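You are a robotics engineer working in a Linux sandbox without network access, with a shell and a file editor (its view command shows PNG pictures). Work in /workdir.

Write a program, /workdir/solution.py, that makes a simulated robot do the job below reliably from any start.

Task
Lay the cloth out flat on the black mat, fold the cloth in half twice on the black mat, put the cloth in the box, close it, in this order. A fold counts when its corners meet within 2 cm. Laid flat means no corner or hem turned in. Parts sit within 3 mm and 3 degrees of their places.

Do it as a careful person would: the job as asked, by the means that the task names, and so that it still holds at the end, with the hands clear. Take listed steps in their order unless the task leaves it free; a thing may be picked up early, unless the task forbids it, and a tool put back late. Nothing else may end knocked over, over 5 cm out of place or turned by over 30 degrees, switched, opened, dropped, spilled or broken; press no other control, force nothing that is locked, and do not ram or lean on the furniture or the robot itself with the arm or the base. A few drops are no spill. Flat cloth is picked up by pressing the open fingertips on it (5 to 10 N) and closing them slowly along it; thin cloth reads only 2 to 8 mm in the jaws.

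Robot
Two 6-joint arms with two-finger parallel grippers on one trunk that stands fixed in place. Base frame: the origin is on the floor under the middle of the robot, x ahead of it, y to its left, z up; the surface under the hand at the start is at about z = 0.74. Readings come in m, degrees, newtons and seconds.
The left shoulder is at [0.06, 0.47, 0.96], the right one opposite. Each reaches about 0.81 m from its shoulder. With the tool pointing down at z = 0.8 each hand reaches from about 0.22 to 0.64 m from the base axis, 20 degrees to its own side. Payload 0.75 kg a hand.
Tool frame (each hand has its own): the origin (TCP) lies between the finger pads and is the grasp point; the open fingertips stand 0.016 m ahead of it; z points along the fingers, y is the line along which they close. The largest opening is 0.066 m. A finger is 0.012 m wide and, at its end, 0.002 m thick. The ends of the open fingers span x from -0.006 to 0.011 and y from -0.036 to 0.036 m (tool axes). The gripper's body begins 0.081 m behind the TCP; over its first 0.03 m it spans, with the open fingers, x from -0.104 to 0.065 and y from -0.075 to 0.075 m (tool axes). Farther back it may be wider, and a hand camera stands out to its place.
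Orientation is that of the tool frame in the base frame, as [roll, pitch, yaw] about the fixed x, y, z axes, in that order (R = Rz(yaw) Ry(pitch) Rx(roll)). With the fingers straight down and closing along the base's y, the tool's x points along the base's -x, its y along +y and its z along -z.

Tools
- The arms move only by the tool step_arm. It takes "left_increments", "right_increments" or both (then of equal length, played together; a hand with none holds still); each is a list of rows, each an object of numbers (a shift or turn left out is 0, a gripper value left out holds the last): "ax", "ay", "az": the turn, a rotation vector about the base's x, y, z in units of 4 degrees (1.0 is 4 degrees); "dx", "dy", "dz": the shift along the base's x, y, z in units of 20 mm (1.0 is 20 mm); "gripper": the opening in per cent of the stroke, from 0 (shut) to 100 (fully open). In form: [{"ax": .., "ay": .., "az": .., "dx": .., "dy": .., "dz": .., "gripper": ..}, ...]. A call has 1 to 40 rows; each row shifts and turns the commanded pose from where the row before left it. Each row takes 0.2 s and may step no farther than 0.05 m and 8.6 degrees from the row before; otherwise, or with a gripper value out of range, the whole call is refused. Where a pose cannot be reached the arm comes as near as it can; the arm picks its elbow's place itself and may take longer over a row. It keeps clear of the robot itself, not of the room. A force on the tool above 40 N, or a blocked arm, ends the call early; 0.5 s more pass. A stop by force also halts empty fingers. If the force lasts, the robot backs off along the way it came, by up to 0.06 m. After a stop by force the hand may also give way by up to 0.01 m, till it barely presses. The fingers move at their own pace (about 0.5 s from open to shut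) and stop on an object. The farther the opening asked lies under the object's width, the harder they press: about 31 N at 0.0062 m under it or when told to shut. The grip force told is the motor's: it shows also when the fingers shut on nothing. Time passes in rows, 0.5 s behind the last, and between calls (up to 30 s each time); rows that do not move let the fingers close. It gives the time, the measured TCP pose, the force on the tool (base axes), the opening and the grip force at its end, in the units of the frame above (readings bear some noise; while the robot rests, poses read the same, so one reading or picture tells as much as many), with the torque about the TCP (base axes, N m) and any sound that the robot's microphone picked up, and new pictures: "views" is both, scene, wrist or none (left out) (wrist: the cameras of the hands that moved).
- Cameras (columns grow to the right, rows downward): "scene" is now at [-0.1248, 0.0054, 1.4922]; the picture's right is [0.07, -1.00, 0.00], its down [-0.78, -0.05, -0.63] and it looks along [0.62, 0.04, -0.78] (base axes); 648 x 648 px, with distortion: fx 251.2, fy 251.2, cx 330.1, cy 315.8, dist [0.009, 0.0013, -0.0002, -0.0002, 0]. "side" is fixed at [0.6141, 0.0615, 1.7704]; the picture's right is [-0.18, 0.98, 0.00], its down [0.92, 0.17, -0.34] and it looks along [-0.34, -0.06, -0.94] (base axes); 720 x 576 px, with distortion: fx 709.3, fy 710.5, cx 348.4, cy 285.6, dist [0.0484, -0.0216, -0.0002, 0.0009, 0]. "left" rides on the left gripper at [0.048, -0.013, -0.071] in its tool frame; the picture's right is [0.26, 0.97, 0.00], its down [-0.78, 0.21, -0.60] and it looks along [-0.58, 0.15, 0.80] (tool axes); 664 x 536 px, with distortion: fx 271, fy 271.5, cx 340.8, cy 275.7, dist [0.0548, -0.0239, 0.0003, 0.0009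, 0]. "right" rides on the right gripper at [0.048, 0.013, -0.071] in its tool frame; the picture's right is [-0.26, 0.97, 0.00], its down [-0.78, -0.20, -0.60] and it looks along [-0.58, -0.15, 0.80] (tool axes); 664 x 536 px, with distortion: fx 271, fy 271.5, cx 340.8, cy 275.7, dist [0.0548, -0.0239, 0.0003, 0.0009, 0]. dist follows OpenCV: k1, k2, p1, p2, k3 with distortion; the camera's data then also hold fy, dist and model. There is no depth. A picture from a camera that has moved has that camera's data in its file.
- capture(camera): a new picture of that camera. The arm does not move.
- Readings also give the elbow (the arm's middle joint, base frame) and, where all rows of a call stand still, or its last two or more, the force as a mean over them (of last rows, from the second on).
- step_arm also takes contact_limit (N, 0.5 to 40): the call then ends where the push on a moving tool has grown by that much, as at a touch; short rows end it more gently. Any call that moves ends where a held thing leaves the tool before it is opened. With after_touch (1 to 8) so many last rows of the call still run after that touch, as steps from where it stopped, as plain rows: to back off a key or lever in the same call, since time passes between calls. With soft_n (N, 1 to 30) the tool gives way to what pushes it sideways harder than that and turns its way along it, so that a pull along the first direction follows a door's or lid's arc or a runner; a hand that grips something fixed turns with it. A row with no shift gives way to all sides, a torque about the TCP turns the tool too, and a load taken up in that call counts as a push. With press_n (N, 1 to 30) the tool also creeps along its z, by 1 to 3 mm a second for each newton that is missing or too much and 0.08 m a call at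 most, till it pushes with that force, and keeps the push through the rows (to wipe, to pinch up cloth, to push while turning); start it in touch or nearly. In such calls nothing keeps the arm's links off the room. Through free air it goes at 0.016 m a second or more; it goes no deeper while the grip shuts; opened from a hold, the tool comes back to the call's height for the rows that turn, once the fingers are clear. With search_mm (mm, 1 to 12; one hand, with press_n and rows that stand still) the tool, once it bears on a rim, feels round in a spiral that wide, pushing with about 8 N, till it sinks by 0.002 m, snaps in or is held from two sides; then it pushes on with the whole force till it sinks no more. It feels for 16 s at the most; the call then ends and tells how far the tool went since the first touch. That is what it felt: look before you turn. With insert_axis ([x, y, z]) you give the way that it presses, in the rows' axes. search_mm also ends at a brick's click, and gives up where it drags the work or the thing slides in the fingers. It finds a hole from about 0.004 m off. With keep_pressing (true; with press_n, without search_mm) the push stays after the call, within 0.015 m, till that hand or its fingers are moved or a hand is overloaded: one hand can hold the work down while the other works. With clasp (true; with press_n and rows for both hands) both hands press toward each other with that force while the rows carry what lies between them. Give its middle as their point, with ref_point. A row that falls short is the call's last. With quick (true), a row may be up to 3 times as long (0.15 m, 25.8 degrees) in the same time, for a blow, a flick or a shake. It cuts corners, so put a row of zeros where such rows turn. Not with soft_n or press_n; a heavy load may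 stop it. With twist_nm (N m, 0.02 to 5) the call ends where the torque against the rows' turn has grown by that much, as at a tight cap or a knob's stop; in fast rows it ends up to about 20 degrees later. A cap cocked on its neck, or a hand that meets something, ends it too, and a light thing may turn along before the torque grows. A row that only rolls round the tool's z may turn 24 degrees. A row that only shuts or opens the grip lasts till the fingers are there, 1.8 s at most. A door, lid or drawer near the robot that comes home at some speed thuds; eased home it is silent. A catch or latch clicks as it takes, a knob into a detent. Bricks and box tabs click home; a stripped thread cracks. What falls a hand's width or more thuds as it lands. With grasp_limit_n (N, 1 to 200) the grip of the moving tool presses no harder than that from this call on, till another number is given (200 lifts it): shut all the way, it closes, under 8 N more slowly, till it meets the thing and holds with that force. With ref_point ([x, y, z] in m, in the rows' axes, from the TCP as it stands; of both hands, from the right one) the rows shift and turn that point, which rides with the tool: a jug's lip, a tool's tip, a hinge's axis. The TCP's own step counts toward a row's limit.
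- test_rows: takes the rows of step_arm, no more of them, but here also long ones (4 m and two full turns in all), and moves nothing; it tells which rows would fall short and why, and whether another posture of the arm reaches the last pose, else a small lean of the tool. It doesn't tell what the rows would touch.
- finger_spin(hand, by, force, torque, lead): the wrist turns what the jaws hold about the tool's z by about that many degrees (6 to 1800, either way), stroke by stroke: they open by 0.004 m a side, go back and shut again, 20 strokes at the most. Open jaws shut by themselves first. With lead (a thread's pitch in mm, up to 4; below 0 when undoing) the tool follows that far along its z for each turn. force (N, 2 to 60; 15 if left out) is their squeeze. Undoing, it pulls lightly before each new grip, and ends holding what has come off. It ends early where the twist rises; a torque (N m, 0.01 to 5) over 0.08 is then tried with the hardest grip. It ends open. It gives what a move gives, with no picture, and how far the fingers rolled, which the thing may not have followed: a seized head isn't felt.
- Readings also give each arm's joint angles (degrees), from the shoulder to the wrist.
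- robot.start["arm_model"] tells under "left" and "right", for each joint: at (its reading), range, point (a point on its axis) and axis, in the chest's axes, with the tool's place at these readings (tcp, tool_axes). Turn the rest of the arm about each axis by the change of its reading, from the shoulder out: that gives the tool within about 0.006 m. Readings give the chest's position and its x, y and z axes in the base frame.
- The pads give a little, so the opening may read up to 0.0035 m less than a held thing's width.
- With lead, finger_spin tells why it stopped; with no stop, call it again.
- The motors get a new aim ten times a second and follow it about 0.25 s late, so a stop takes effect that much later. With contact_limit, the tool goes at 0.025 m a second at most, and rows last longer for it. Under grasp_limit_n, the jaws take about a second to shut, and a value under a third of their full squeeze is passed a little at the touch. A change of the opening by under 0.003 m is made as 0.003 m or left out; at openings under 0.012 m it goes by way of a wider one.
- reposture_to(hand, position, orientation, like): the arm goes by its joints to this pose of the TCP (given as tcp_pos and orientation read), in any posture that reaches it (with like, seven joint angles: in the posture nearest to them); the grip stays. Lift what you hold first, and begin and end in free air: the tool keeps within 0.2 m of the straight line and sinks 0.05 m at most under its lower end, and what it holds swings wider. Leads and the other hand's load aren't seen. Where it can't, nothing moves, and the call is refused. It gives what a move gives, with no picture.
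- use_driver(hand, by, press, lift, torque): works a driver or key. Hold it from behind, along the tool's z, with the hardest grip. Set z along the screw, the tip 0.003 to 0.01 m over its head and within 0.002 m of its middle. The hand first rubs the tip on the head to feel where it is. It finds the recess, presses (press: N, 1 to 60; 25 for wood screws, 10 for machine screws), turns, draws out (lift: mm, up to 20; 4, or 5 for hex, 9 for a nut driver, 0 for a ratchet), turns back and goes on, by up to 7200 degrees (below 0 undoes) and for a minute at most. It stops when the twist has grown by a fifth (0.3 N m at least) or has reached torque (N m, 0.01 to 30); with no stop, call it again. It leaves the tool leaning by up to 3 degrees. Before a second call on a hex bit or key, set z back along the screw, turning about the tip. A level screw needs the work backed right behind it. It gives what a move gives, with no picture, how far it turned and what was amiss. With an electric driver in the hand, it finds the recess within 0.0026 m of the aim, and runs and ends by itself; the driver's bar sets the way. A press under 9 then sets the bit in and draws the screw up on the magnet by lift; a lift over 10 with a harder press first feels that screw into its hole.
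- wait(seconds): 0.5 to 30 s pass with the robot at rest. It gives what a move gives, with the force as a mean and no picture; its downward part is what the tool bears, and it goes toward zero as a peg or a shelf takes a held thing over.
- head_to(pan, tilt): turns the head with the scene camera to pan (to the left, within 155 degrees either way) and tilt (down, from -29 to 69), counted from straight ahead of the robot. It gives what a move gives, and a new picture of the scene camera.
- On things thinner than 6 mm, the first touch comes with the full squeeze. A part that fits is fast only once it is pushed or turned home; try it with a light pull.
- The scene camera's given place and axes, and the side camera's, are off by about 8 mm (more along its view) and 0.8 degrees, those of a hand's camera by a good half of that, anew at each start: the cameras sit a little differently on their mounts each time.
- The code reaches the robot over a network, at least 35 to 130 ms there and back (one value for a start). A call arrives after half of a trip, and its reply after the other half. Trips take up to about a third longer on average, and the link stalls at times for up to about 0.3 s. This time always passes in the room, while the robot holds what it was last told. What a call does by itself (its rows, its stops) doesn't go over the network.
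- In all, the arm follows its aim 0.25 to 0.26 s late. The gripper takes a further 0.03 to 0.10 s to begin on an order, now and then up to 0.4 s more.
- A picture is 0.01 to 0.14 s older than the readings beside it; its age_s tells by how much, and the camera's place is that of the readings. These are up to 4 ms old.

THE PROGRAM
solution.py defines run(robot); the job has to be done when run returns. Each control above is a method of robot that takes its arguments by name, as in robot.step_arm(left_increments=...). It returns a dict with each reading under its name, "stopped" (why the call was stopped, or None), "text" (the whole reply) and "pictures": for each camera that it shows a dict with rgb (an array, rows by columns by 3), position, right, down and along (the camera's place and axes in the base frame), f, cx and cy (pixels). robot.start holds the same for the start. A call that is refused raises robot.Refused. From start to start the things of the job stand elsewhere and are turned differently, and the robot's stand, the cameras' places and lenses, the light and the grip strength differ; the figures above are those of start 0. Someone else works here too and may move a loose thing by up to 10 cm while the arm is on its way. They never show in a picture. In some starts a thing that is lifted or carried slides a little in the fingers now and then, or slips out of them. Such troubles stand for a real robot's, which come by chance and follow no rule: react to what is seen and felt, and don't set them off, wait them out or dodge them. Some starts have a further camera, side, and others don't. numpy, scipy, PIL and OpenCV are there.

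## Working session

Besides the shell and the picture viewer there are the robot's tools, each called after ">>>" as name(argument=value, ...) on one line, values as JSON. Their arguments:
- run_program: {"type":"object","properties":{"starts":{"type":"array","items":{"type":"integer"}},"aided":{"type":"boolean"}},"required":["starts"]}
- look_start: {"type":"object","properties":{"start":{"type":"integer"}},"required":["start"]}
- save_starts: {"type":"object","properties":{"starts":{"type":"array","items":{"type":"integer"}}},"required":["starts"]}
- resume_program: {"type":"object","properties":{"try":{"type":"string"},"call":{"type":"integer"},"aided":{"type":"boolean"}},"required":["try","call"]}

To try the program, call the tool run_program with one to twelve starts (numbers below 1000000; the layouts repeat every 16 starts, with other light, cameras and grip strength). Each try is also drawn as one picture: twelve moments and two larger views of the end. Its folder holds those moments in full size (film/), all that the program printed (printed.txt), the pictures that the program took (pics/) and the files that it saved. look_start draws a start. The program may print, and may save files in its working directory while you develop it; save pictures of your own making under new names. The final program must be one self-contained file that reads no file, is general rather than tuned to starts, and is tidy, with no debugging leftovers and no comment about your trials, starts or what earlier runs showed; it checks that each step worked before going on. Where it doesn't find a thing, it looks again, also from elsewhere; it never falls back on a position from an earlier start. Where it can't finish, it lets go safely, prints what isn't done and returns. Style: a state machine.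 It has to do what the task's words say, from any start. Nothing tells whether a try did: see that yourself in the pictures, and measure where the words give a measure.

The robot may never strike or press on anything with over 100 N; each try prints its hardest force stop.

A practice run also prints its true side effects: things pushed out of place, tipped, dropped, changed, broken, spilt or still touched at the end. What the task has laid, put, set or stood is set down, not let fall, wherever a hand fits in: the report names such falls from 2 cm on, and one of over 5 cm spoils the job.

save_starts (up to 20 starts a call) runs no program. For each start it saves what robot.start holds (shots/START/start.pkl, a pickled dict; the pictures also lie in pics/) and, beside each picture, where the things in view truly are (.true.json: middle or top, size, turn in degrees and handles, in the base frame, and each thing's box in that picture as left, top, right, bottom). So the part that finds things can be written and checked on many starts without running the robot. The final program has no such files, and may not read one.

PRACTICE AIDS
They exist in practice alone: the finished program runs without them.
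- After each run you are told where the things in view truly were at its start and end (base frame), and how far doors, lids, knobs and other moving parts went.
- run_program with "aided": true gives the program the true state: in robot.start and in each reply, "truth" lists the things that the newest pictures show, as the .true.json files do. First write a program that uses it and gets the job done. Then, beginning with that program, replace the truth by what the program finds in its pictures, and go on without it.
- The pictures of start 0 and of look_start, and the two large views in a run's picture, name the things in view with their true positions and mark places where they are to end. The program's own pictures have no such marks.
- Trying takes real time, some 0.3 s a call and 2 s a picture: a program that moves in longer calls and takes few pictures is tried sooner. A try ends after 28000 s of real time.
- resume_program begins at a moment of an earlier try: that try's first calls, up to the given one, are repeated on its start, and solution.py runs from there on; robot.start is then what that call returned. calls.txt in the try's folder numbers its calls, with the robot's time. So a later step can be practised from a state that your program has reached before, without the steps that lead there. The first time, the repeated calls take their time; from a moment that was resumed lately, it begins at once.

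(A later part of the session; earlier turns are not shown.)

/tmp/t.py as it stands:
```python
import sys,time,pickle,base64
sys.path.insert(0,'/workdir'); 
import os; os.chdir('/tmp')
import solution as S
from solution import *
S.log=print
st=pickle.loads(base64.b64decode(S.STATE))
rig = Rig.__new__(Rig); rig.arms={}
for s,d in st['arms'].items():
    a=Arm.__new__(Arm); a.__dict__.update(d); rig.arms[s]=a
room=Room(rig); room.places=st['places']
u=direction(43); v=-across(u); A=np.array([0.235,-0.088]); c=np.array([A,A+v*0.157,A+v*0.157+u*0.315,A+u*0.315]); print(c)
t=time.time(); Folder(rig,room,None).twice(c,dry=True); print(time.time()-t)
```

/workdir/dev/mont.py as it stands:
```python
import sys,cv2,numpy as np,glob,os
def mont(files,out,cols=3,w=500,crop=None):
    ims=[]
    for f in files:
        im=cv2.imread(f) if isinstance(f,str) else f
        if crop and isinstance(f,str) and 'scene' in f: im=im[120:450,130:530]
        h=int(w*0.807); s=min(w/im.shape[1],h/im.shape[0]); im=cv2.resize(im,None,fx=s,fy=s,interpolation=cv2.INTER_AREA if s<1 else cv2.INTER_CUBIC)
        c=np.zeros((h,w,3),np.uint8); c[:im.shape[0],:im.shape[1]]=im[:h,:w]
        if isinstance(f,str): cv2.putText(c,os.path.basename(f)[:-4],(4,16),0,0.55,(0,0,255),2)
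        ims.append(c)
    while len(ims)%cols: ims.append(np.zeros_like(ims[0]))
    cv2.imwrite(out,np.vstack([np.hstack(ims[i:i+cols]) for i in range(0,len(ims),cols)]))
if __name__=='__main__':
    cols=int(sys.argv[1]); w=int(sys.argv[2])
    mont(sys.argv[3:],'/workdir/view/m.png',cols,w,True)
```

```bash
cd /workdir; for f in e13 e14 obs cyc sh sh2 t_reach; do echo "#### $f"; cat dev/$f.py; done; cat dev/lg; cat /tmp/t2.py; ls runs | tr '\n' ' '
```

```text
#### e13
import os
class Dev:
    def __init__(s, rig, room):
        s.rig, s.room, s.hands = rig, room, Hands(rig, room); s.n = 0; s.rng = np.random.default_rng(1)

    def view_pose(s, side, target, dist, roll=0, beside=None, least=0):
        for l in range(least, 70, 4):
            pose = s.rig.viewpoint(side, at_height(target, TABLE), dist, l, roll)
            if s.rig.arms[side].margin(*pose) > 2 and s.room.clearance(*pose) > 0.02 and pose[0][1] * SIGN[side] > (beside if beside is not None else -9): return pose
        return None

    def observe(s):
        rig = s.rig
        rig.park(opening=0.0); sc = rig.look('scene'); views = [sc]
        o = Outline([sc], 0.01); lo, hi = o.points.min(0), o.points.max(0); c = (lo + hi) / 2
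        d = max(0.04, (hi[0] - lo[0]) / 2 - 0.06)
        for dx in (-d, d):
            poses = {}
            for side in SIDES:
                t = c + [dx, 0.03 * SIGN[side]]
                roll = heading(t - rig.arms[side].shoulder[:2]) * 0.8
                poses[side] = s.view_pose(side, t, 0.42, roll, beside=c[1] * SIGN[side] + 0.11)
            poses = {k: p for k, p in poses.items() if p}
            rig.swing(poses, rest=1)
            views += [rig.look(side) for side in poses]
        s.truth = t = cloth_truth(rig)
        o = Outline(views); s.n += 1
        pickle.dump(dict(views=[{k: v for k, v in w.__dict__.items() if k not in ('relative', 'yellow')} for w in views], truth=t, places=s.room.places), open('obs%02d.pkl' % s.n, 'wb'))
        oc = np.array(t['own_corners'])[:, :2] if t else np.zeros((4, 2))
        s.label = lambda p: (int(np.linalg.norm(oc - p, axis=1).argmin()), int(1000 * np.linalg.norm(oc - p, axis=1).min()))
        tips = o.tips()
        log('OBS', s.n, 'area', round(o.area / CLOTH ** 2, 2), [(s.label(k.point), round(k.doubt, 1)) for k in tips[:7]])
        return o, tips

    def lane(s, span):
        box = square(s.room.places['box'], BOX_HALF)[:, 1].min()
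        return min(0.0, box - 0.075 - span / 2)

    def choose(s, o, tips):
        best = None
        for a in tips[:7]:
            for b in tips[:7]:
                d = norm(a.point - b.point)
                if a is b or d < 0.08: continue
                cost = a.doubt + b.doubt + max(0, d - 0.32) * 60 + max(0, 0.2 - d) * 8 + s.rng.normal(0, 0.25)
                if (a.point - b.point)[1] < -0.3 * d: continue
                if best and cost > best[0]: continue
                g = {side: s.room.grip(side, k.point - k.outward * 0.02, heading(k.outward), 0.05) for side, k in (('left', a), ('right', b))}
                if not any(g.values()): continue
                cost += sum(x[0] / 40 if x else 2.0 for x in g.values())
                if best is None or cost < best[0]: best = (cost, {'left': a, 'right': b}, g)
        return best[1], best[2]

    def drag(s, side, to):
        h = s.hands
        h.carry({side: [at_height(h.tip(side), 0.79), at_height(to, 0.79), at_height(to, 0.752)]}); h.let_go([side])

    def cycle(s, o, tips):
        rig, room, h = s.rig, s.room, s.hands
        T, G = s.choose(o, tips)
        log('PAIR', {k: (s.label(t.point), round(t.doubt, 1), G[k] and round(G[k][0])) for k, t in T.items()}, round(norm(T['left'].point - T['right'].point), 3))
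        yc = s.lane(0.3)
        if not all(G.values()):
            side = 'left' if G['left'] else 'right'; rig.park([OTHER[side]])
            if h.pinch({side: G[side]}, 0.05):
                s.drag(side, np.array([0.30, yc + 0.15 * SIGN[side]]))
            else: h.let_go([side])
            log('REPOSITION'); return
        if room.apart({k: g[1] for k, g in G.items()}) > 0.025:
            ok = h.pinch(G, 0.05)
        else:
            first = min(SIDES, key=lambda k: -G[k][0]); second = OTHER[first]; rig.park([second])
            ok = h.pinch({first: G[first]}, 0.05)
            if ok:
                best = None
                for r in (0.16, 0.19, 0.22, 0.25):
                    for a in range(0, 360, 15):
                        e = T[second].point + direction(a) * r
                        c = norm(e - T[first].point) + 0.3 * r
                        if (best and c > best[0]) or not 0.27 < e[0] < 0.66 or room.floor_gaps(e)[0] < 0.04: continue
                        pose = room.pose(first, at_height(e, 0.79), h.closing[first], level=False, least=30)
                        if pose and room.apart({first: pose, second: G[second][1]}) > 0.04: best = (c, pose)
                ok = best is not None
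                if ok:
                    h.keep_going({first: [best[1]]})
                    v = s.view_pose(second, T[second].point, 0.24)
                    if room.apart({first: best[1], second: v}) < 0.02: v = raised(G[second][1], 0.14)
                    rig.swing({second: v}); ob = Outline([rig.look(second)], 0.004)
                    near = [k for k in (ob.tips() if ob.area else []) if norm(k.point - T[second].point) < 0.05]
                    k = min(near, key=lambda k: k.doubt + 60 * norm(k.point - T[second].point)) if near else T[second]
                    log('  second moved', (k.point - T[second].point) * 1000, len(near))
                    g = room.grip(second, k.point - k.outward * 0.02, heading(k.outward), 0.05, beside=best[1])
                    ok = g is not None and h.pinch({second: g}, 0.05)
        log('PINCH', ok, {k: (rig.arms[k].opening, round(lean_of((rig.arms[k].p, rig.arms[k].R)))) for k in SIDES})
        if not ok:
            h.let_go(SIDES); return
        a, b = h.tip('left'), h.tip('right'); d = norm(a - b); rot = wrap(90 - heading(a - b))
        h.carry({k: [at_height(h.tip(k), 0.88)] for k in SIDES}, rest=0)
        for k in SIDES: h.closing[k] += rot
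        d = max(0.19, d - 0.03)
        h.carry({k: [[0.36, yc + d / 2 * SIGN[k], 1.08]] for k in SIDES})
        span = h.stretch(0.40); cloth_truth(rig)
        shot(rig.look('scene').rgb[120:440, 150:510, ::-1], 'hang %d %.3f' % (s.n, span))
        log('SPAN', round(span, 3), [h.holds(k) for k in SIDES])
        span = min(span - 0.004, 0.38); yc = s.lane(span)
        far = next(x for x in np.arange(0.60, 0.4, -0.01) if all(h.carrying(k, [x, yc + span / 2 * SIGN[k], 0.752]) for k in SIDES))
        h.carry({k: [[x, yc + span / 2 * SIGN[k], z] for x, z in ((0.25, 1.07), (0.29, 0.98), (0.43, 0.83), (far - 0.04, 0.775), (far, 0.752))] for k in SIDES})
        h.let_go(SIDES)

def run(robot):
    rig = Rig(robot); room = Room(rig)
    survey(rig, room)
    for _ in range(3):
        try: move_lid(rig, room, 'right', np.array([0.36, -0.47, 0.0]))
        except TypeError: break
        rig.park(); sc = rig.look('scene'); p = fit_place([sc], 'lid', search_block(sc, 'lid'), (8, 4))[0]
        if norm(p[:2] - [0.36, -0.47]) < 0.02: break
        p[2] = room.places['lid'][2]; V = peek(rig, room, {'right': p}, 0.32)['right']; p = fit_place([V], 'lid', p + [0, 0, wrap(fit_place([sc], 'lid', search_block(sc, 'lid'), (8, 4))[0][2] - p[2], 90)], (10, 4))[0]; room.places['lid'] = p
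    D = Dev(rig, room)
    for it in range(6):
        o, tips = D.observe(); save_state(rig, room, 's%d' % it)
        if D.truth['lies_open'] > 0.92: break
        try: D.cycle(o, tips)
        except Trouble as e: log('TROUBLE', e); D.hands.let_go(SIDES)
    print('cycles', it, D.truth['lies_open'])
#### e14
def natural_lay(L, inset, opening, how, press=6.0):
    rig, room, h = L.rig, L.room, L.h
    c = L.ordered(); u = unit(c[0] - c[1]); v = -across(u)
    out = {'left': unit(u - v), 'right': unit(-u - v)}; tip = {'left': c[0], 'right': c[1]}
    G = {k: room.grip(k, tip[k] - out[k] * inset, heading(out[k]), opening, leeway=0) for k in SIDES}
    ok = h.pinch(G, opening); log('PINCH', ok, [rig.arms[k].opening for k in SIDES])
    if not ok: h.let_go(SIDES); return
    d = h.span(); rot = wrap(90 - heading(h.tip('left') - h.tip('right')))
    for k in SIDES: h.closing[k] += rot
    yc = L.lane(0.3)
    h.carry({k: [at_height(h.tip(k), 0.85), [0.42, yc + (d - 0.02) / 2 * SIGN[k], 1.07]] for k in SIDES})
    span = h.stretch(0.3) - 0.012; log('SPAN', span, d); L.truth('hang')
    x = 0.30
    h.carry({k: [[a, yc + span / 2 * SIGN[k], z] for a, z in ((x + 0.33, 1.07), (x + 0.30, 1.0), (x + 0.13, 0.83), (x + 0.04, 0.775), (x, 0.762))] for k in SIDES})
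    L.truth('low')
    poses = {k: L.upright(k, [x, yc + span / 2 * SIGN[k], TABLE]) for k in SIDES}
    o = {'left': direction(135), 'right': direction(-135)}
    if how == 'plain':
        rig.go({k: raised(p, 0.012) for k, p in poses.items()}); h.let_go(SIDES, 0.05); return
    if how == 'inward':
        rig.go({k: (p[0] - at_height(o[k] * 0.02, -0.002), p[1]) for k, p in poses.items()}, step=0.008)
        poses = {k: (p[0] - at_height(o[k] * 0.02, 0), p[1]) for k, p in poses.items()}
        rig.play({k: [(rig.arms[k].goal, None, press)] * 3 for k in SIDES}, contact=True)
        slide(rig, {k: o[k] * 0.03 for k in SIDES}, (0.003, 0.05), press)
    else:
        h.touch_down(poses, press)
        slide(rig, {k: o[k] * 0.0 for k in SIDES}, (0.003, 0.05), press)
        if how == 'spread+out': slide(rig, {k: o[k] * 0.02 for k in SIDES}, None, press, n=6)
    h.keep_going({k: [raised((rig.arms[k].p, rig.arms[k].R), 0.08)] for k in SIDES}, step=0.015)

def run(robot):
    rig, room, _ = load_state(robot); L = Lab(rig, room); L.truth('begin')
    for i, (inset, opening, how) in enumerate([(0.020, 0.05, 'spread'), (0.040, 0.044, 'spread'), (0.040, 0.044, 'inward'), (0.040, 0.044, 'plain'), (0.020, 0.05, 'spread+out'), (0.020, 0.05, 'inward')]):
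        natural_lay(L, inset, opening, how); L.snap('%d %s' % (inset * 1000, how)); save_state(rig, room, 'n%d' % i)
#### obs
exec(open('/workdir/dev/off.py').read())
def load(f):
    d=pickle.load(open(f,'rb')); d['views']=[mkview(v) for v in d['views']]; return d
def mosaic(views,c,half=0.21,px=420,z=0.743):
    g=np.stack(np.meshgrid(np.linspace(half,-half,px),np.linspace(half,-half,px),indexing='ij'),-1).reshape(-1,2)+c
    P=np.c_[g,np.full(len(g),z)]; best=np.full(len(g),1e9); out=np.zeros((len(g),3))
    for v in views:
        im=balanced(v); val,seen=sample(v,im,P); gain=2.9/np.median(im[yellowness(v)>0.3][:,0]) if (yellowness(v)>0.3).sum()>50 else 1
        cost=np.linalg.norm(P[:,:2]-v.C[:2],axis=1)+(5 if v.name=='scene' else 0); cost[~seen]=1e9
        k=cost<best; out[k]=val[k]*gain; best[k]=cost[k]
    return np.clip(out*72,0,255).reshape(px,px,3)[...,::-1].astype(np.uint8).copy(), lambda p:(int((half-(p[1]-c[1]))/(2*half)*px),int((half-(p[0]-c[0]))/(2*half)*px))
if __name__=='__main__':
    ims=[]
    for r in sys.argv[1:]:
        fs=sorted(glob.glob('/workdir/runs/%s/obs*.pkl'%r))[:6] if not r.endswith('pkl') else [r]
        for f in fs:
            d=load(f); o=Outline(d['views']); c=(o.points.min(0)+o.points.max(0))/2
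            im,px=mosaic(d['views'],c,px=320)
            if d['truth']:
                for i,p in enumerate(d['truth']['own_corners']): cv2.circle(im,px(p),3,(0,0,255),-1); cv2.putText(im,str(i),px(p),0,0.5,(255,255,255),1)
                cv2.putText(im,'%s %s %.2f'%(f.split('/')[-2][4:],f[-6:-4],d['truth']['lies_open']),(3,14),0,0.5,(255,255,255),1)
            ims.append(im)
        while len(ims)%6 and not r.endswith('pkl'): ims.append(np.zeros_like(ims[0]))
    while len(ims)%6: ims.append(np.zeros_like(ims[0]))
    cv2.imwrite('/workdir/view/m.png',np.vstack([np.hstack(ims[i:i+6]) for i in range(0,len(ims),6)]))
#### cyc
import sys,glob,re
for d in sorted(glob.glob('/workdir/runs/%s_start*'%sys.argv[1]),key=lambda x:int(x.split('start')[-1])):
    out=[];op=None
    for l in open(d+'/log.txt'):
        l=l.replace('np.float64','')
        if l.startswith('truth'):
            m=re.search(r'\]\], ([\d.]+)',l); op=m and m.group(1)
        if l.startswith('OBS'): out.append('\n   %s'%op)
        if l.startswith('PAIR'): out.append(' '.join('c%s/%smm/d%s/l%s'%m for m in re.findall(r"\(\((\d), (\d+)\), \(?([\d.]+)\)?, (\w+)\)",l))+' '+l.split()[-1])
        if l.startswith('PINCH') and 'False' in l: out.append('MISS '+re.sub(r"[{}':]|left|right",'',l[11:].strip()))
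        if l.startswith(('SPAN','REPOS','TROUB')): out.append(l.strip().replace('[True, True]',''))
    print(d.split('/')[-1],' '.join(out))
#### sh
import sys,glob,cv2,numpy as np
run=sys.argv[1]; cols=int(sys.argv[2]); w=int(sys.argv[3]); sel=eval('np.s_[%s]'%sys.argv[4]) if len(sys.argv)>4 else slice(None)
f=sorted(glob.glob('/workdir/runs/%s/shot*.png'%run),key=lambda x:int(x.split('shot')[-1][:-4]))[sel]
ims=[cv2.imread(x) for x in f]; h=int(w*ims[0].shape[0]/ims[0].shape[1]); out=[]
for im in ims:
    s=min(w/im.shape[1],h/im.shape[0]); im=cv2.resize(im,None,fx=s,fy=s,interpolation=cv2.INTER_AREA if s<1 else cv2.INTER_CUBIC); c=np.zeros((h,w,3),np.uint8); c[:im.shape[0],:im.shape[1]]=im[:h,:w]; out.append(c)
while len(out)%cols: out.append(np.zeros_like(out[0]))
cv2.imwrite('/workdir/view/m.png',np.vstack([np.hstack(out[i:i+cols]) for i in range(0,len(out),cols)])); print(len(f))
#### sh2
import sys,glob,cv2,numpy as np
cols,W=int(sys.argv[1]),int(sys.argv[2]); sl=eval('np.s_[%s]'%sys.argv[3]); F=[]
for r in sys.argv[4:]:
    for d in sorted(glob.glob('/workdir/runs/%s_*'%r),key=lambda d:int(d.split('start')[1])): F+=sorted(glob.glob(d+'/shot*.png'))[sl]
I=[cv2.resize(cv2.imread(f),(W,W),interpolation=cv2.INTER_AREA) for f in F]
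while len(I)%cols: I.append(np.zeros((W,W,3),np.uint8))
cv2.imwrite('/workdir/view/m.png',np.vstack([np.hstack(I[i:i+cols]) for i in range(0,len(I),cols)])); print(len(F))
#### t_reach
import pickle,sys,glob
src=''.join(open(f).read() for f in sorted(glob.glob('/workdir/src/[a-y]_*.py')))
exec(src); exec(open('/workdir/dev/devhdr.py').read().replace('open("log.txt", "w")','sys.stdout'))
def rig_of(n):
    class R: start=pickle.load(open('/workdir/shots/%d/start.pkl'%n,'rb'))
    rig=Rig(R); return rig,Room(rig)
if __name__=='__main__':
    rig,room=rig_of(7)
    print('right hand, free lean: x=0.555')
    for z in (0.92,0.875,0.80,0.752):
        print(z,[(y,(lambda p:p and round(lean_of(p)))(room.pose('right',np.array([0.555,y,z]),180.,level=False))) for y in (-0.04,0,0.02,0.04,0.06,0.08,0.10,0.12)])
    print('left level pinch at far end')
    for x in (0.53,0.545,0.56):
      for cl in (0,15,30,45,90):
        print(x,cl,[(y,(lambda p:p and round(lean_of(p)))(room.pose('left',np.array([x,y,0.74]),cl,0.045))) for y in (0,0.02,0.04,0.06,0.08)])
    print([rig_of(n)[0].arms['left'].shoulder.round(3).tolist() for n in range(16)])
#!/bin/bash
sed 's/np.float64//g; s/array//g; s/  */ /g; s/(\[ */[/g; s/\])/]/g; s/\(\.[0-9][0-9][0-9][0-9]\)[0-9]*/\1/g' "$@" | cut -c1-${W:-200}
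exec(open('/tmp/t.py').read().split('u=direction(43)')[0])
Folder(rig,room,None).twice(np.array([0.262,-0.02]),np.array([0.421,-0.02]),direction(91),dry=True,start=0.10,end=-0.14)
003_start0 004_start0 005_start0 005_start12 005_start22 005_start8 006_start8 007_start0 007_start17 007_start8 008_start0 008_start13 008_start20 008_start8 009_start13 009_start20 009_start22 009_start8 010_start0 010_start13 010_start20 010_start8 011_start0 011_start20 011_start22 011_start8 012_start8 013_start8 014_start8 015_start0 015_start1 015_start10 015_start11 015_start13 015_start2 015_start3 015_start4 015_start5 015_start6 015_start7 015_start9 016_start7 017_start7 018_start7 019_start7 020_start7 021_start7 022_start7 023_start7 024_start7 025_start7 026_start7 027_start7 028_start7 029_start7 030_start7 031_start7 032_start7 033_start7 034_start7 035_start7 036_start7 037_start7 038_start7 039_start7 040_start7 041_start7 042_start7 043_start7 044_start7 045_start7 046_start7 047_start7 048_start7 049_start7 050_start7 051_start7 
```

```bash
cd /workdir; cat old/lab_v1.py | head -150; grep -v '^    rub' runs/051_start7/log.txt | cut -c1-260
```

```text
def mosaic(views,c,half=0.21,px=420,z=0.743):
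    g=np.stack(np.meshgrid(np.linspace(half,-half,px),np.linspace(half,-half,px),indexing='ij'),-1).reshape(-1,2)+c
    P=np.c_[g,np.full(len(g),z)]; best=np.full(len(g),1e9); out=np.zeros((len(g),3))
    for v in views:
        im=balanced(v); val,seen=sample(v,im,P); gain=2.9/np.median(im[yellowness(v)>0.3][:,0]) if (yellowness(v)>0.3).sum()>50 else 1
        cost=np.linalg.norm(P[:,:2]-v.C[:2],axis=1)+(5 if v.name=='scene' else 0); cost[~seen]=1e9
        k=cost<best; out[k]=val[k]*gain; best[k]=cost[k]
    return np.clip(out*72,0,255).reshape(px,px,3)[...,::-1].astype(np.uint8).copy(), lambda p:(int((half-(p[1]-c[1]))/(2*half)*px),int((half-(p[0]-c[0]))/(2*half)*px))

class Lab:
    def __init__(s, rig, room):
        s.rig, s.room, s.h = rig, room, Hands(rig, room); s.n = 0
    def truth(s, text=''):
        for cam in ('side', 'scene'):
            try: t = thing(s.rig.robot.capture(camera=cam), 'cloth')
            except s.rig.robot.Refused: continue
            if t: break
        s.t = t; s.oc = oc = np.array(t['own_corners'])
        log('TRUTH', text, 't=%.0f' % s.rig.reply['time'], 'open', t['lies_open'], 'top', t['top_z'], t['own_corners'], 'sides', [round(norm(oc[i] - oc[i - 1]), 3) for i in range(4)])
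        return oc
    def view_pose(s, side, target, dist, roll=0, beside=None, least=0):
        for l in range(least, 70, 4):
            pose = s.rig.viewpoint(side, at_height(target, TABLE), dist, l, roll)
            if s.rig.arms[side].margin(*pose) > 2 and s.room.clearance(*pose) > 0.02 and pose[0][1] * SIGN[side] > (beside if beside is not None else -9): return pose
        return None
    def snap(s, text, half=0.2):
        rig = s.rig; rig.park(); oc = s.truth(text); c = np.array(s.t['centre'][:2])
        views = []
        for dx in ((-0.10, 0.06) if s.t['lies_open'] > 0.62 else (-0.03,)):
            poses = {}
            for side in SIDES:
                t = c + [dx, 0.03 * SIGN[side]]
                poses[side] = s.view_pose(side, t, 0.42, heading(t - rig.arms[side].shoulder[:2]) * 0.8, beside=c[1] * SIGN[side] + 0.11)
            poses = {k: p for k, p in poses.items() if p}
            rig.swing(poses, rest=1); views += [rig.look(side) for side in poses]
        s.n += 1
        pickle.dump(dict(views=[{k: v for k, v in w.__dict__.items() if k not in ('relative', 'yellow')} for w in views], truth=s.t, places=s.room.places), open('snap%02d.pkl' % s.n, 'wb'))
        im, px = mosaic(views, c, half, 480)
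        for i, p in enumerate(oc): cv2.circle(im, px(p), 2, (0, 0, 255), -1); cv2.putText(im, str(i), (px(p)[0] + 4 + 9 * (i % 2), px(p)[1] + 12 * (i // 2)), 0, 0.45, (255, 255, 255), 1)
        shot(im, '%s %.2f' % (text, s.t['lies_open'])); s.views = views
        return oc
    def side_shot(s, text):
        shot(s.rig.look('scene').rgb[130:430, 190:490, ::-1].repeat(2, 0).repeat(2, 1), text)
    def ordered(s):
        """near-left, near-right, far-right, far-left"""
        oc = s.oc[:, :2]
        k = int(np.argmin([(oc[i] + oc[i - 1])[0] for i in range(4)])); idx = [(k - 1) % 4, k, (k + 1) % 4, (k + 2) % 4]
        if oc[idx[0], 1] < oc[idx[1], 1]: idx = [idx[1], idx[0], idx[3], idx[2]]
        return oc[idx]
    def lane(s, span):
        return min(0.0, square(s.room.places['box'], BOX_HALF)[:, 1].min() - 0.075 - span / 2)
    def upright(s, side, tip, opening=0.0):
        return s.room.pose(side, np.asarray(tip, float), s.h.closing[side], opening) or s.h.carrying(side, tip)

def quad(o):
    """corners where the four edges' lines meet: near-left, near-right, far-right, far-left"""
    c = cv2.boxPoints(cv2.minAreaRect(o.points.astype(np.float32))).astype(float)
    for reach in (0.03, 0.012, 0.006):
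        lines = []
        for a, b in zip(c, np.roll(c, -1, 0)):
            u = unit(b - a); t = (o.rim - a) @ u / norm(b - a); p = o.rim[(t > 0.15) & (t < 0.85) & (np.abs((o.rim - a) @ across(u)) < reach)]
            if len(p) > 5: vx, vy, x, y = cv2.fitLine(p.astype(np.float32), cv2.DIST_HUBER, 0.002, 1e-4, 1e-4).ravel(); lines.append((np.array([x, y]), np.array([vx, vy])))
            else: lines.append((a, u))
        c = np.array([p + u * np.linalg.solve(np.c_[u, -v], q - p)[0] for (p, u), (q, v) in zip(np.roll(lines, 1, 0), lines)])
    k = int(np.argmin([(c[i] + c[i - 1])[0] for i in range(4)])); idx = [(k - 1) % 4, k, (k + 1) % 4, (k + 2) % 4]
    if c[idx[0], 1] < c[idx[1], 1]: idx = [idx[1], idx[0], idx[3], idx[2]]
    c = c[idx]; log('QUAD', c.round(3).tolist(), [round(norm(c[i] - c[i - 1]), 3) for i in range(4)])
    return c

def rub(L, paths, force, chunk=4, verbose=True):
    """paths = {side: [(pose, opening)]}, pressed on the mat; the lag is fed back"""
    rig = L.rig; A = rig.arms
    off = {k: UP * (A[k].p[2] - path[0][0][0][2]) for k, path in paths.items()}
    n = len(next(iter(paths.values()))); i = 1; trace = []
    while i < n + chunk:
        last = i >= n
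        rows = {k: [(A[k].joints_for(pose[0] + off[k], pose[1]), o, force) for pose, o in (path[-1:] * 2 if last else path[i:i + chunk])] for k, path in paths.items()}
        for _ in range(4):
            if rig.play(rows, contact=True): break
            rows = {k: r[1:] or r for k, r in rows.items()}
        for k, path in paths.items():
            e = (path[min(i + chunk, n) - 1][0][0] - A[k].p) * [1, 1, 0]; off[k] = off[k] + e; off[k][:2] *= min(1, 0.02 / max(norm(off[k][:2]), 1e-9))
            trace.append((k[0], (e[:2] * 1000).round().tolist(), round(A[k].force[2])))
        i += chunk
    if verbose: log('  rub', trace, [A[k].opening for k in paths])

def stroke(L, side, points, closing, force=6.0, opening=0.0, step=0.004):
    """press the shut fingertips on points[0] and draw them along"""
    rig, room, h = L.rig, L.room, L.h
    cl = room.natural(side, points[0], closing)
    poses = [room.pose(side, at_height(p, TABLE), cl, level=False) for p in points]; R = max(poses, key=lean_of)[1]
    pose = lambda p: (at_height(p, TABLE) - R @ [0.002, 0, TIP] + UP * 0.006 * math.sin(math.radians(lean_of((0, R)))), R)
    rig.swing({side: raised(pose(points[0]), 0.06)}, opening, rest=0); h.touch_down({side: pose(points[0])}, force)
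    path = [(pose(points[0]), opening)]
    for a, b in zip(points, points[1:]): path += [(pose(a + (b - a) * t), opening) for t in np.linspace(0, 1, max(2, math.ceil(norm(b - a) / step) + 1))[1:]]
    if len(path) > 1: rub(L, {side: path}, force)
    a = rig.arms[side]; a.goal = a.q.copy(); h.keep_going({side: [raised((a.p, a.R), 0.05)]}, step=0.015)

def tilted(base, v, rise, opening):
    """the pose with the finger towards v higher than the other by rise; the lower finger keeps its height"""
    tilt = math.degrees(math.asin(np.clip(rise / (opening + 0.002), -0.2, 0.2)))
    R = turn(at_height(-across(v) * tilt, 0)) @ base[1]
    return tip_of(base) - R @ [0.002, 0, TIP] + UP * abs(math.sin(math.radians(tilt))) * (opening + 0.002) / 2, R

def smooth(L, side, corner, inward, start=0.04, pull=0.0, hover=0.0008, force=6.0, wide=0.056):
    rig, room, h = L.rig, L.room, L.h
    g = room.grip(side, corner + inward * start, heading(inward), wide, leeway=0); log(' smooth', g and (round(g[0]), round(g[2])))
    if not g: return
    def at(s, o):
        return tilted((g[1][0] + at_height(inward * s, 0), g[1][1]), -inward, hover, o), o
    rig.swing({side: raised(at(0, 0.004)[0], 0.06)}, 0.004, rest=0); h.touch_down({side: at(0, 0.004)[0]}, force)
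    path = [at(0, 0.004)] + [at(s, 0.004) for s in np.arange(0.005, pull + 0.001, 0.005)]
    path += [at(pull, o) for o in np.arange(0.010, wide + 0.001, 0.006)]
    path += [at(s, wide) for s in np.arange(pull - 0.005, -wide / 2 - 0.003, -0.005)]
    rub(L, {side: path}, force, chunk=5)
    a = rig.arms[side]; a.goal = a.q.copy(); h.keep_going({side: [raised((a.p, a.R), 0.06)]}, step=0.015); rig.park([side])

def _cu(s, side, text):
    v = s.rig.look(side); u = v.project(s.h.tip(side))[0].astype(int)
    shot(cv2.resize(v.rgb[u[1] - 150:u[1] + 150, u[0] - 150:u[0] + 150, ::-1], None, fx=1.5, fy=1.5), text)
Lab.close_up = _cu
TRUTH f1 t=506 open 0.5 top 0.755 [[0.278, 0.139, 0.741], [0.277, 0.138, 0.743], [0.27, -0.177, 0.743], [0.277, -0.176, 0.741]] sides [0.315, 0.002, 0.315, 0.007] max 0.316
MID [ 0.2646 -0.0228] [ 0.422  -0.0205] [-0.0144  0.9999]
grips [(271, 0, array([-68.,  62.,  57.,   1.,  62., 116.])), (91, 0, array([52., 73., 35., -1., 72., 52.]))] 0.019422164201693223
  leans [[0, 0], [0, 0], [0, 0], [0, 28], [0, 28], [0, 0], [6, 0], [20, 0]]
TRUTH retreat t=524 open 0.49 top 0.752 [[0.278, 0.139, 0.741], [0.281, 0.134, 0.743], [0.276, -0.17, 0.745], [0.277, -0.175, 0.741]] sides [0.314, 0.006, 0.304, 0.006] max 0.314
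apart 0.010698710859005568
   STOP t=549 stopped in row 4 (right hand): the held thing left the tool; the commanded pose is now the measured one
TRUTH held t=554 open 0.45 top 0.793 [[0.269, 0.115, 0.741], [0.276, 0.107, 0.743], [0.28, -0.152, 0.749], [0.274, -0.157, 0.741]] sides [0.272, 0.011, 0.259, 0.011] max 0.272
TRUTH fold2 [0.0017, 0.0019] t=560 open 0.1 top 0.936 [[0.296, 0.102, 0.782], [0.303, 0.111, 0.797], [0.283, 0.09, 0.778], [0.272, 0.107, 0.782]] sides [0.025, 0.019, 0.035, 0.021] max 0.035
TRUTH fold2 [0.0017, 0.0019] t=564 open 0.24 top 0.807 [[0.287, 0.069, 0.741], [0.286, 0.065, 0.744], [0.286, 0.053, 0.741], [0.273, 0.058, 0.745]] sides [0.018, 0.005, 0.012, 0.014] max 0.018
TRUTH fold2 [0.0017, 0.0019] t=567 open 0.25 top 0.764 [[0.28, 0.004, 0.741], [0.283, -0.004, 0.745], [0.3, 0.017, 0.743], [0.271, -0.001, 0.742]] sides [0.01, 0.009, 0.027, 0.034] max 0.034
TRUTH fold2 t=578 open 0.25 top 0.767 [[0.282, 0.0, 0.741], [0.286, -0.009, 0.745], [0.302, 0.014, 0.744], [0.273, -0.004, 0.742]] sides [0.01, 0.011, 0.028, 0.034] max 0.034
TRUTH T t=582 open 0.25 top 0.767 [[0.282, 0.0, 0.741], [0.286, -0.009, 0.745], [0.302, 0.014, 0.744], [0.273, -0.004, 0.742]] sides [0.01, 0.011, 0.028, 0.034] max 0.034
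SAVED f2 time 590.5
```

```bash
cd /workdir; for r in 016 017 018 019 020 021 022 023 024 025 026; do echo "== $r"; grep -E '^TRUTH' runs/${r}_start7/log.txt | awk '{ $0=$0; print }' | sed -E 's/\[\[.*\]\]//' | grep -vE 'hang|low' | cut -c1-110; done; python3 dev/cyc.py 015
```

```text
== 016
TRUTH begin t=317 open 0.88 top 0.766  sides [0.291, 0.257, 0.309, 0.238]
TRUTH 20 spread t=362 open 0.99 top 0.759  sides [0.297, 0.293, 0.297, 0.293]
TRUTH 40 spread t=393 open 0.92 top 0.771  sides [0.296, 0.253, 0.264, 0.284]
== 017
TRUTH begin t=370 open 0.99 top 0.759  sides [0.297, 0.293, 0.297, 0.293]
TRUTH along t=409 open 0.53 top 0.762  sides [0.3, 0.033, 0.306, 0.03]
== 018
TRUTH begin t=417 open 0.53 top 0.762  sides [0.3, 0.033, 0.306, 0.03]
TRUTH fold2 t=464 open 0.24 top 0.791  sides [0.024, 0.097, 0.199, 0.146]
TRUTH over t=492 open 0.17 top 0.929  sides [0.047, 0.165, 0.186, 0.045]
TRUTH box t=508 open 0.31 top 0.815  sides [0.022, 0.175, 0.198, 0.029]
== 019
TRUTH begin t=370 open 0.99 top 0.759  sides [0.297, 0.293, 0.297, 0.293]
TRUTH along t=411 open 0.49 top 0.76  sides [0.308, 0.005, 0.311, 0.018]
TRUTH fold2 t=474 open 0.18 top 0.795  sides [0.049, 0.039, 0.094, 0.017]
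== 020
TRUTH begin t=419 open 0.49 top 0.76  sides [0.308, 0.005, 0.311, 0.018]
TRUTH up t=464 open 0.15 top 0.93  sides [0.116, 0.107, 0.038, 0.133]
TRUTH fold2 t=483 open 0.37 top 0.773  sides [0.089, 0.158, 0.032, 0.229]
== 021
TRUTH after t=472 open 0.49 top 0.758  sides [0.308, 0.019, 0.298, 0.018]
TRUTH after t=525 open 0.46 top 0.761  sides [0.275, 0.029, 0.275, 0.028]
== 022
== 023
TRUTH begin t=419 open 0.49 top 0.76  sides [0.308, 0.005, 0.311, 0.018]
TRUTH up t=453 open 0.13 top 0.931  sides [0.045, 0.032, 0.07, 0.022]
TRUTH fold2 t=473 open 0.27 top 0.771  sides [0.037, 0.014, 0.039, 0.014]
== 024
TRUTH begin t=480 open 0.27 top 0.771  sides [0.037, 0.014, 0.039, 0.014]
TRUTH over t=503 open 0.23 top 0.892  sides [0.1, 0.144, 0.025, 0.212]
TRUTH box t=513 open 0.33 top 0.813  sides [0.127, 0.129, 0.034, 0.188]
== 025
TRUTH begin t=370 open 0.99 top 0.759  sides [0.297, 0.293, 0.297, 0.293]
TRUTH pressed far right t=380 open 0.99 top 0.755  sides [0.294, 0.293, 0.297, 0.29]
TRUTH stroked far right t=393 open 0.99 top 0.752  sides [0.295, 0.303, 0.304, 0.296]
TRUTH pressed near right t=401 open 0.99 top 0.752  sides [0.295, 0.303, 0.305, 0.295]
== 026
TRUTH begin t=370 open 0.99 top 0.759  sides [0.297, 0.293, 0.297, 0.293]
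TRUTH far right t=387 open 0.99 top 0.755  sides [0.306, 0.293, 0.298, 0.305]
TRUTH near left t=407 open 0.99 top 0.755  sides [0.306, 0.295, 0.305, 0.306]
TRUTH far left t=407 open 0.99 top 0.755  sides [0.306, 0.295, 0.305, 0.306]
TRUTH near right t=421 open 1.0 top 0.755  sides [0.306, 0.295, 0.31, 0.311]
TRUTH after t=422 open 1.0 top 0.755  sides [0.306, 0.295, 0.31, 0.311]
015_start0 
   0.21 c0/6mm/d1.4/l0 c2/6mm/d2.5/l0 0.197 SPAN 0.371  
   0.5 c0/8mm/d1.1/l45 c2/12mm/d1.8/l3 0.399 SPAN 0.406  
   0.54 c0/7mm/d1.1/l21 c1/14mm/d6.0/l0 0.288 SPAN 0.26  
   0.84 c0/29mm/d1.4/l21 c3/1mm/d1.1/l9 0.285 SPAN 0.243  
   0.65 c0/34mm/d0.6/l27 c3/29mm/d0.4/l21 0.247 SPAN 0.212  
   0.68 c1/8mm/d3.9/l0 c2/0mm/d2.2/l0 0.285 SPAN 0.241 
015_start1 
   0.2 c0/15mm/d2.2/l0 c2/34mm/d2.6/l0 0.21 SPAN 0.257  
   0.24 c1/5mm/d0.9/l18 c2/27mm/d2.9/l30 0.265 SPAN 0.254  
   0.64 c1/13mm/d1.6/l21 c3/2mm/d2.5/l0 0.324 SPAN 0.389  
   0.53 c1/11mm/d1.5/l27 c0/12mm/d7.2/l0 0.275 SPAN 0.234  
   0.61 c2/53mm/d3.3/l0 c0/31mm/d0.7/l18 0.341 SPAN 0.338  
   0.45 c1/12mm/d3.6/l24 c0/14mm/d1.6/l9 0.249 SPAN 0.231 
015_start2 
   0.27 c0/4mm/d2.1/l6 c2/10mm/d2.0/l0 0.188 SPAN 0.377  
   0.53 c0/19mm/d1.9/l42 c1/7mm/d5.2/l0 0.309 SPAN 0.27  
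   0.82 c0/5mm/d2.8/l45 c1/39mm/d2.6/l6 0.282 SPAN 0.248  
   0.85 c0/10mm/d2.6/l39 c1/43mm/d1.8/l9 0.286 SPAN 0.274  
   0.85 c1/40mm/d0.8/lNone c2/2mm/d2.1/l0 0.269 REPOSITION 
   0.78 c0/15mm/d2.0/l57 c1/39mm/d0.9/l0 0.278 SPAN 0.269 
015_start3 
   0.22 c0/12mm/d2.5/l6 c2/6mm/d4.1/l0 0.2 SPAN 0.384  
   0.4 c0/6mm/d2.7/l27 c1/5mm/d3.4/l0 0.259 SPAN 0.244  
   0.68 c1/43mm/d1.3/lNone c2/4mm/d1.4/l0 0.247 REPOSITION 
   0.64 c0/46mm/d1.4/l45 c1/43mm/d1.3/l0 0.238 SPAN 0.244  
   0.76 c3/3mm/d2.9/l0 c2/4mm/d2.1/l0 0.307 SPAN 0.276  
   0.82 c3/36mm/d0.9/l15 c2/28mm/d1.0/l15 0.311 SPAN 0.272 
015_start4 
   0.18 c0/3mm/d2.7/l0 c2/5mm/d4.1/l0 0.181 SPAN 0.355  
   0.31 c3/3mm/d3.1/l18 c2/15mm/d2.9/l21 0.236 SPAN 0.22  
   0.41 c3/40mm/d2.6/l24 c0/1mm/d1.6/l18 0.263 SPAN 0.212  
   0.71 c2/3mm/d2.1/l0 c0/44mm/d1.5/l27 0.366 SPAN 0.364  
   0.4 c2/37mm/d2.8/l15 c1/5mm/d4.4/l21 0.264 SPAN 0.227  
   0.35 c2/53mm/d2.2/l30 c1/43mm/d0.5/l21 0.248 SPAN 0.228 
015_start5 
   0.25 c0/9mm/d2.9/l0 c2/124mm/d1.1/lNone 0.251 REPOSITION 
   0.31 c3/7mm/d2.7/l12 c0/22mm/d4.5/l0 0.195 MISS  (0.002, 1),  (0.0, 0) 
   0.32 c0/21mm/d3.9/l0 c2/60mm/d5.0/l15 0.253 SPAN 0.333  
   0.37 c3/8mm/d2.8/lNone c2/74mm/d3.4/l3 0.257 REPOSITION 
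   0.27 c0/7mm/d2.8/l42 c2/10mm/d2.4/l0 0.363 SPAN 0.383  
   0.35 c1/17mm/d6.2/lNone c2/51mm/d2.3/l0 0.21 REPOSITION
015_start6 
   0.19 c0/0mm/d1.6/l0 c2/4mm/d4.0/l0 0.194 SPAN 0.373  
   0.41 c0/33mm/d1.4/l36 c1/1mm/d1.9/l0 0.267 SPAN 0.249  
   0.67 c0/55mm/d3.7/l36 c1/29mm/d1.5/l9 0.264 SPAN 0.222  
   0.62 c2/2mm/d2.6/l39 c1/28mm/d2.0/l15 0.269 SPAN 0.235  
   0.68 c2/44mm/d1.6/l39 c1/12mm/d3.1/l15 0.249 SPAN 0.215  
   0.71 c3/0mm/d1.9/l0 c0/8mm/d2.3/l0 0.282 SPAN 0.245 
015_start7 
   0.22 c3/3mm/d1.6/l6 c0/14mm/d2.1/l9 0.091 MISS  (0.0, 0),  (0.0043, 8) 
   0.23 c0/43mm/d2.6/l0 c3/3mm/d1.6/l27 0.084 SPAN 0.239  
   0.8 c1/3mm/d0.9/l0 c2/2mm/d1.8/l0 0.314 SPAN 0.284  
   0.88 c0/4mm/d1.7/l0 c3/4mm/d1.7/l0 0.313 SPAN 0.282  
   0.88 c1/2mm/d2.4/l0 c2/2mm/d1.9/l0 0.308 SPAN 0.284  
   0.97
015_start9 
   0.2 c0/40mm/d3.9/l6 c2/3mm/d3.9/l18 0.143 SPAN 0.407  
   0.48 c0/7mm/d3.6/lNone c1/4mm/d3.3/l0 0.313 REPOSITION 
   0.69 c0/5mm/d0.9/l12 c3/131mm/d4.8/l0 0.14 SPAN 0.264  
   0.63 c0/9mm/d0.6/l51 c3/5mm/d1.2/l0 0.276 MISS  (0.0026, 45),  (0.0, 1) 
   0.61 c3/5mm/d1.3/l21 c2/35mm/d1.5/l0 0.262 SPAN 0.236  
   0.69 c3/24mm/d3.5/l48 c0/4mm/d0.8/l0 0.275 MISS  (0.0039, 35),  (0.0, 0)
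015_start10 
   0.19 c0/9mm/d2.1/l0 c2/29mm/d2.4/l3 0.207 SPAN 0.358  
   0.48 c0/11mm/d1.5/lNone c1/9mm/d3.9/l0 0.284 REPOSITION 
   0.73 c0/6mm/d1.2/l0 c1/8mm/d5.9/l0 0.291 SPAN 0.271  
   0.86 c3/6mm/d2.3/l0 c2/7mm/d1.9/l0 0.31 SPAN 0.281  
   0.84 c3/51mm/d1.6/lNone c2/30mm/d1.1/l6 0.304 REPOSITION 
   0.44 c0/8mm/d2.0/l0 c3/39mm/d1.2/l3 0.228 SPAN 0.226 
015_start11 
   0.23 c3/2mm/d2.3/l9 c0/21mm/d1.8/l9 0.126 SPAN 0.272  
   0.63 c3/27mm/d0.8/l33 c0/129mm/d1.4/l12 0.292 SPAN 0.319  
   0.7 c2/6mm/d2.3/l3 c1/10mm/d2.2/l0 0.306 SPAN 0.276  
   0.88 c2/24mm/d0.9/l27 c1/40mm/d2.3/l12 0.3 MISS  (0.0, 28),  (0.0031, 13) 
   0.87 c2/21mm/d1.6/l33 c3/4mm/d3.0/l3 0.263 SPAN 0.227  
   0.83 c1/5mm/d2.4/l0 c0/7mm/d1.9/l0 0.306 SPAN 0.284 
015_start13 
   0.21 c3/63mm/d2.2/l48 c2/9mm/d4.1/l0 0.18 MISS  (0.0019, 30),  (0.0, 1) 
   0.24 c3/29mm/d2.2/l3 c1/34mm/d1.3/l0 0.178 SPAN 0.33  
   0.54 c0/8mm/d1.2/l24 c1/94mm/d3.9/l0 0.192 SPAN 0.209  
   0.71 c3/7mm/d3.2/l0 c2/23mm/d0.9/l0 0.265 SPAN 0.241  
   0.75 c0/9mm/d3.0/l0 c1/10mm/d2.7/l0 0.301 SPAN 0.268  
   0.87 c1/41mm/d0.9/lNone c2/12mm/d1.7/l0 0.262 REPOSITION
```

```bash
cd /workdir; python3 dev/obs.py 015_start0 015_start1 015_start2 015_start3 015_start4 015_start5; cat dev/off.py; cat dev/e15.py dev/e16.py dev/e17.py
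```

```text
import sys,glob,os,pickle,io
src=''.join(open(f).read() for f in sorted(glob.glob('/workdir/src/[a-y]_*.py')))
exec(src)
np.set_printoptions(precision=4, suppress=True, linewidth=170)
sys.path.insert(0,'/workdir/dev')
from mont import mont
def mkview(d):
    v=View.__new__(View); v.__dict__.update(d); return v
class FakeRobot:
    def __init__(s,start): s.start=start
def thing(r, n):
    t = [t for t in r.get('truth', []) if t['name'] == n]
    return t[0] if t else None
def run(robot):
    rig, room, _ = load_state(robot); L = Lab(rig, room); rig.park(opening=0.0)
    c = np.array([[0.2689, 0.0179], [0.2829, -0.2969], [0.5950, -0.2860], [0.5870, 0.0289]]); m = c.mean(0); inn = [unit(m - p) for p in c]
    oc = L.truth('begin')
    smooth(L, 'right', c[2], inn[2], 0.045); L.truth('far right')
    smooth(L, 'left', c[0], inn[0], 0.045, pull=0.01); L.truth('near left')
    smooth(L, 'left', c[3], inn[3]); L.truth('far left')
    smooth(L, 'right', c[1], inn[1]); L.truth('near right')
    L.snap('after'); c = quad(Outline(L.views)); save_state(rig, room, 'flat')
def run(robot):
    global JOB
    rig, room, _ = load_state(robot); JOB = L = Lab(rig, room); F = Folder(rig, room, L.h); L.snap('begin')
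    F.once(quad(Outline(L.views))); L.snap('fold1'); save_state(rig, room, 'f1')
    F.twice(quad(Outline(L.views))); L.snap('fold2', 0.13); save_state(rig, room, 'f2')
    F.stow(quad(Outline(L.views))); L.snap('box', 0.15)
def run(robot):
    global JOB
    rig, room, _ = load_state(robot); JOB = L = Lab(rig, room); F = Folder(rig, room, L.h); L.snap('fold1')
    F.twice(quad(Outline(L.views))); L.snap('fold2', 0.13); save_state(rig, room, 'f2')
    F.stow(quad(Outline(L.views))); L.snap('box', 0.15)
```

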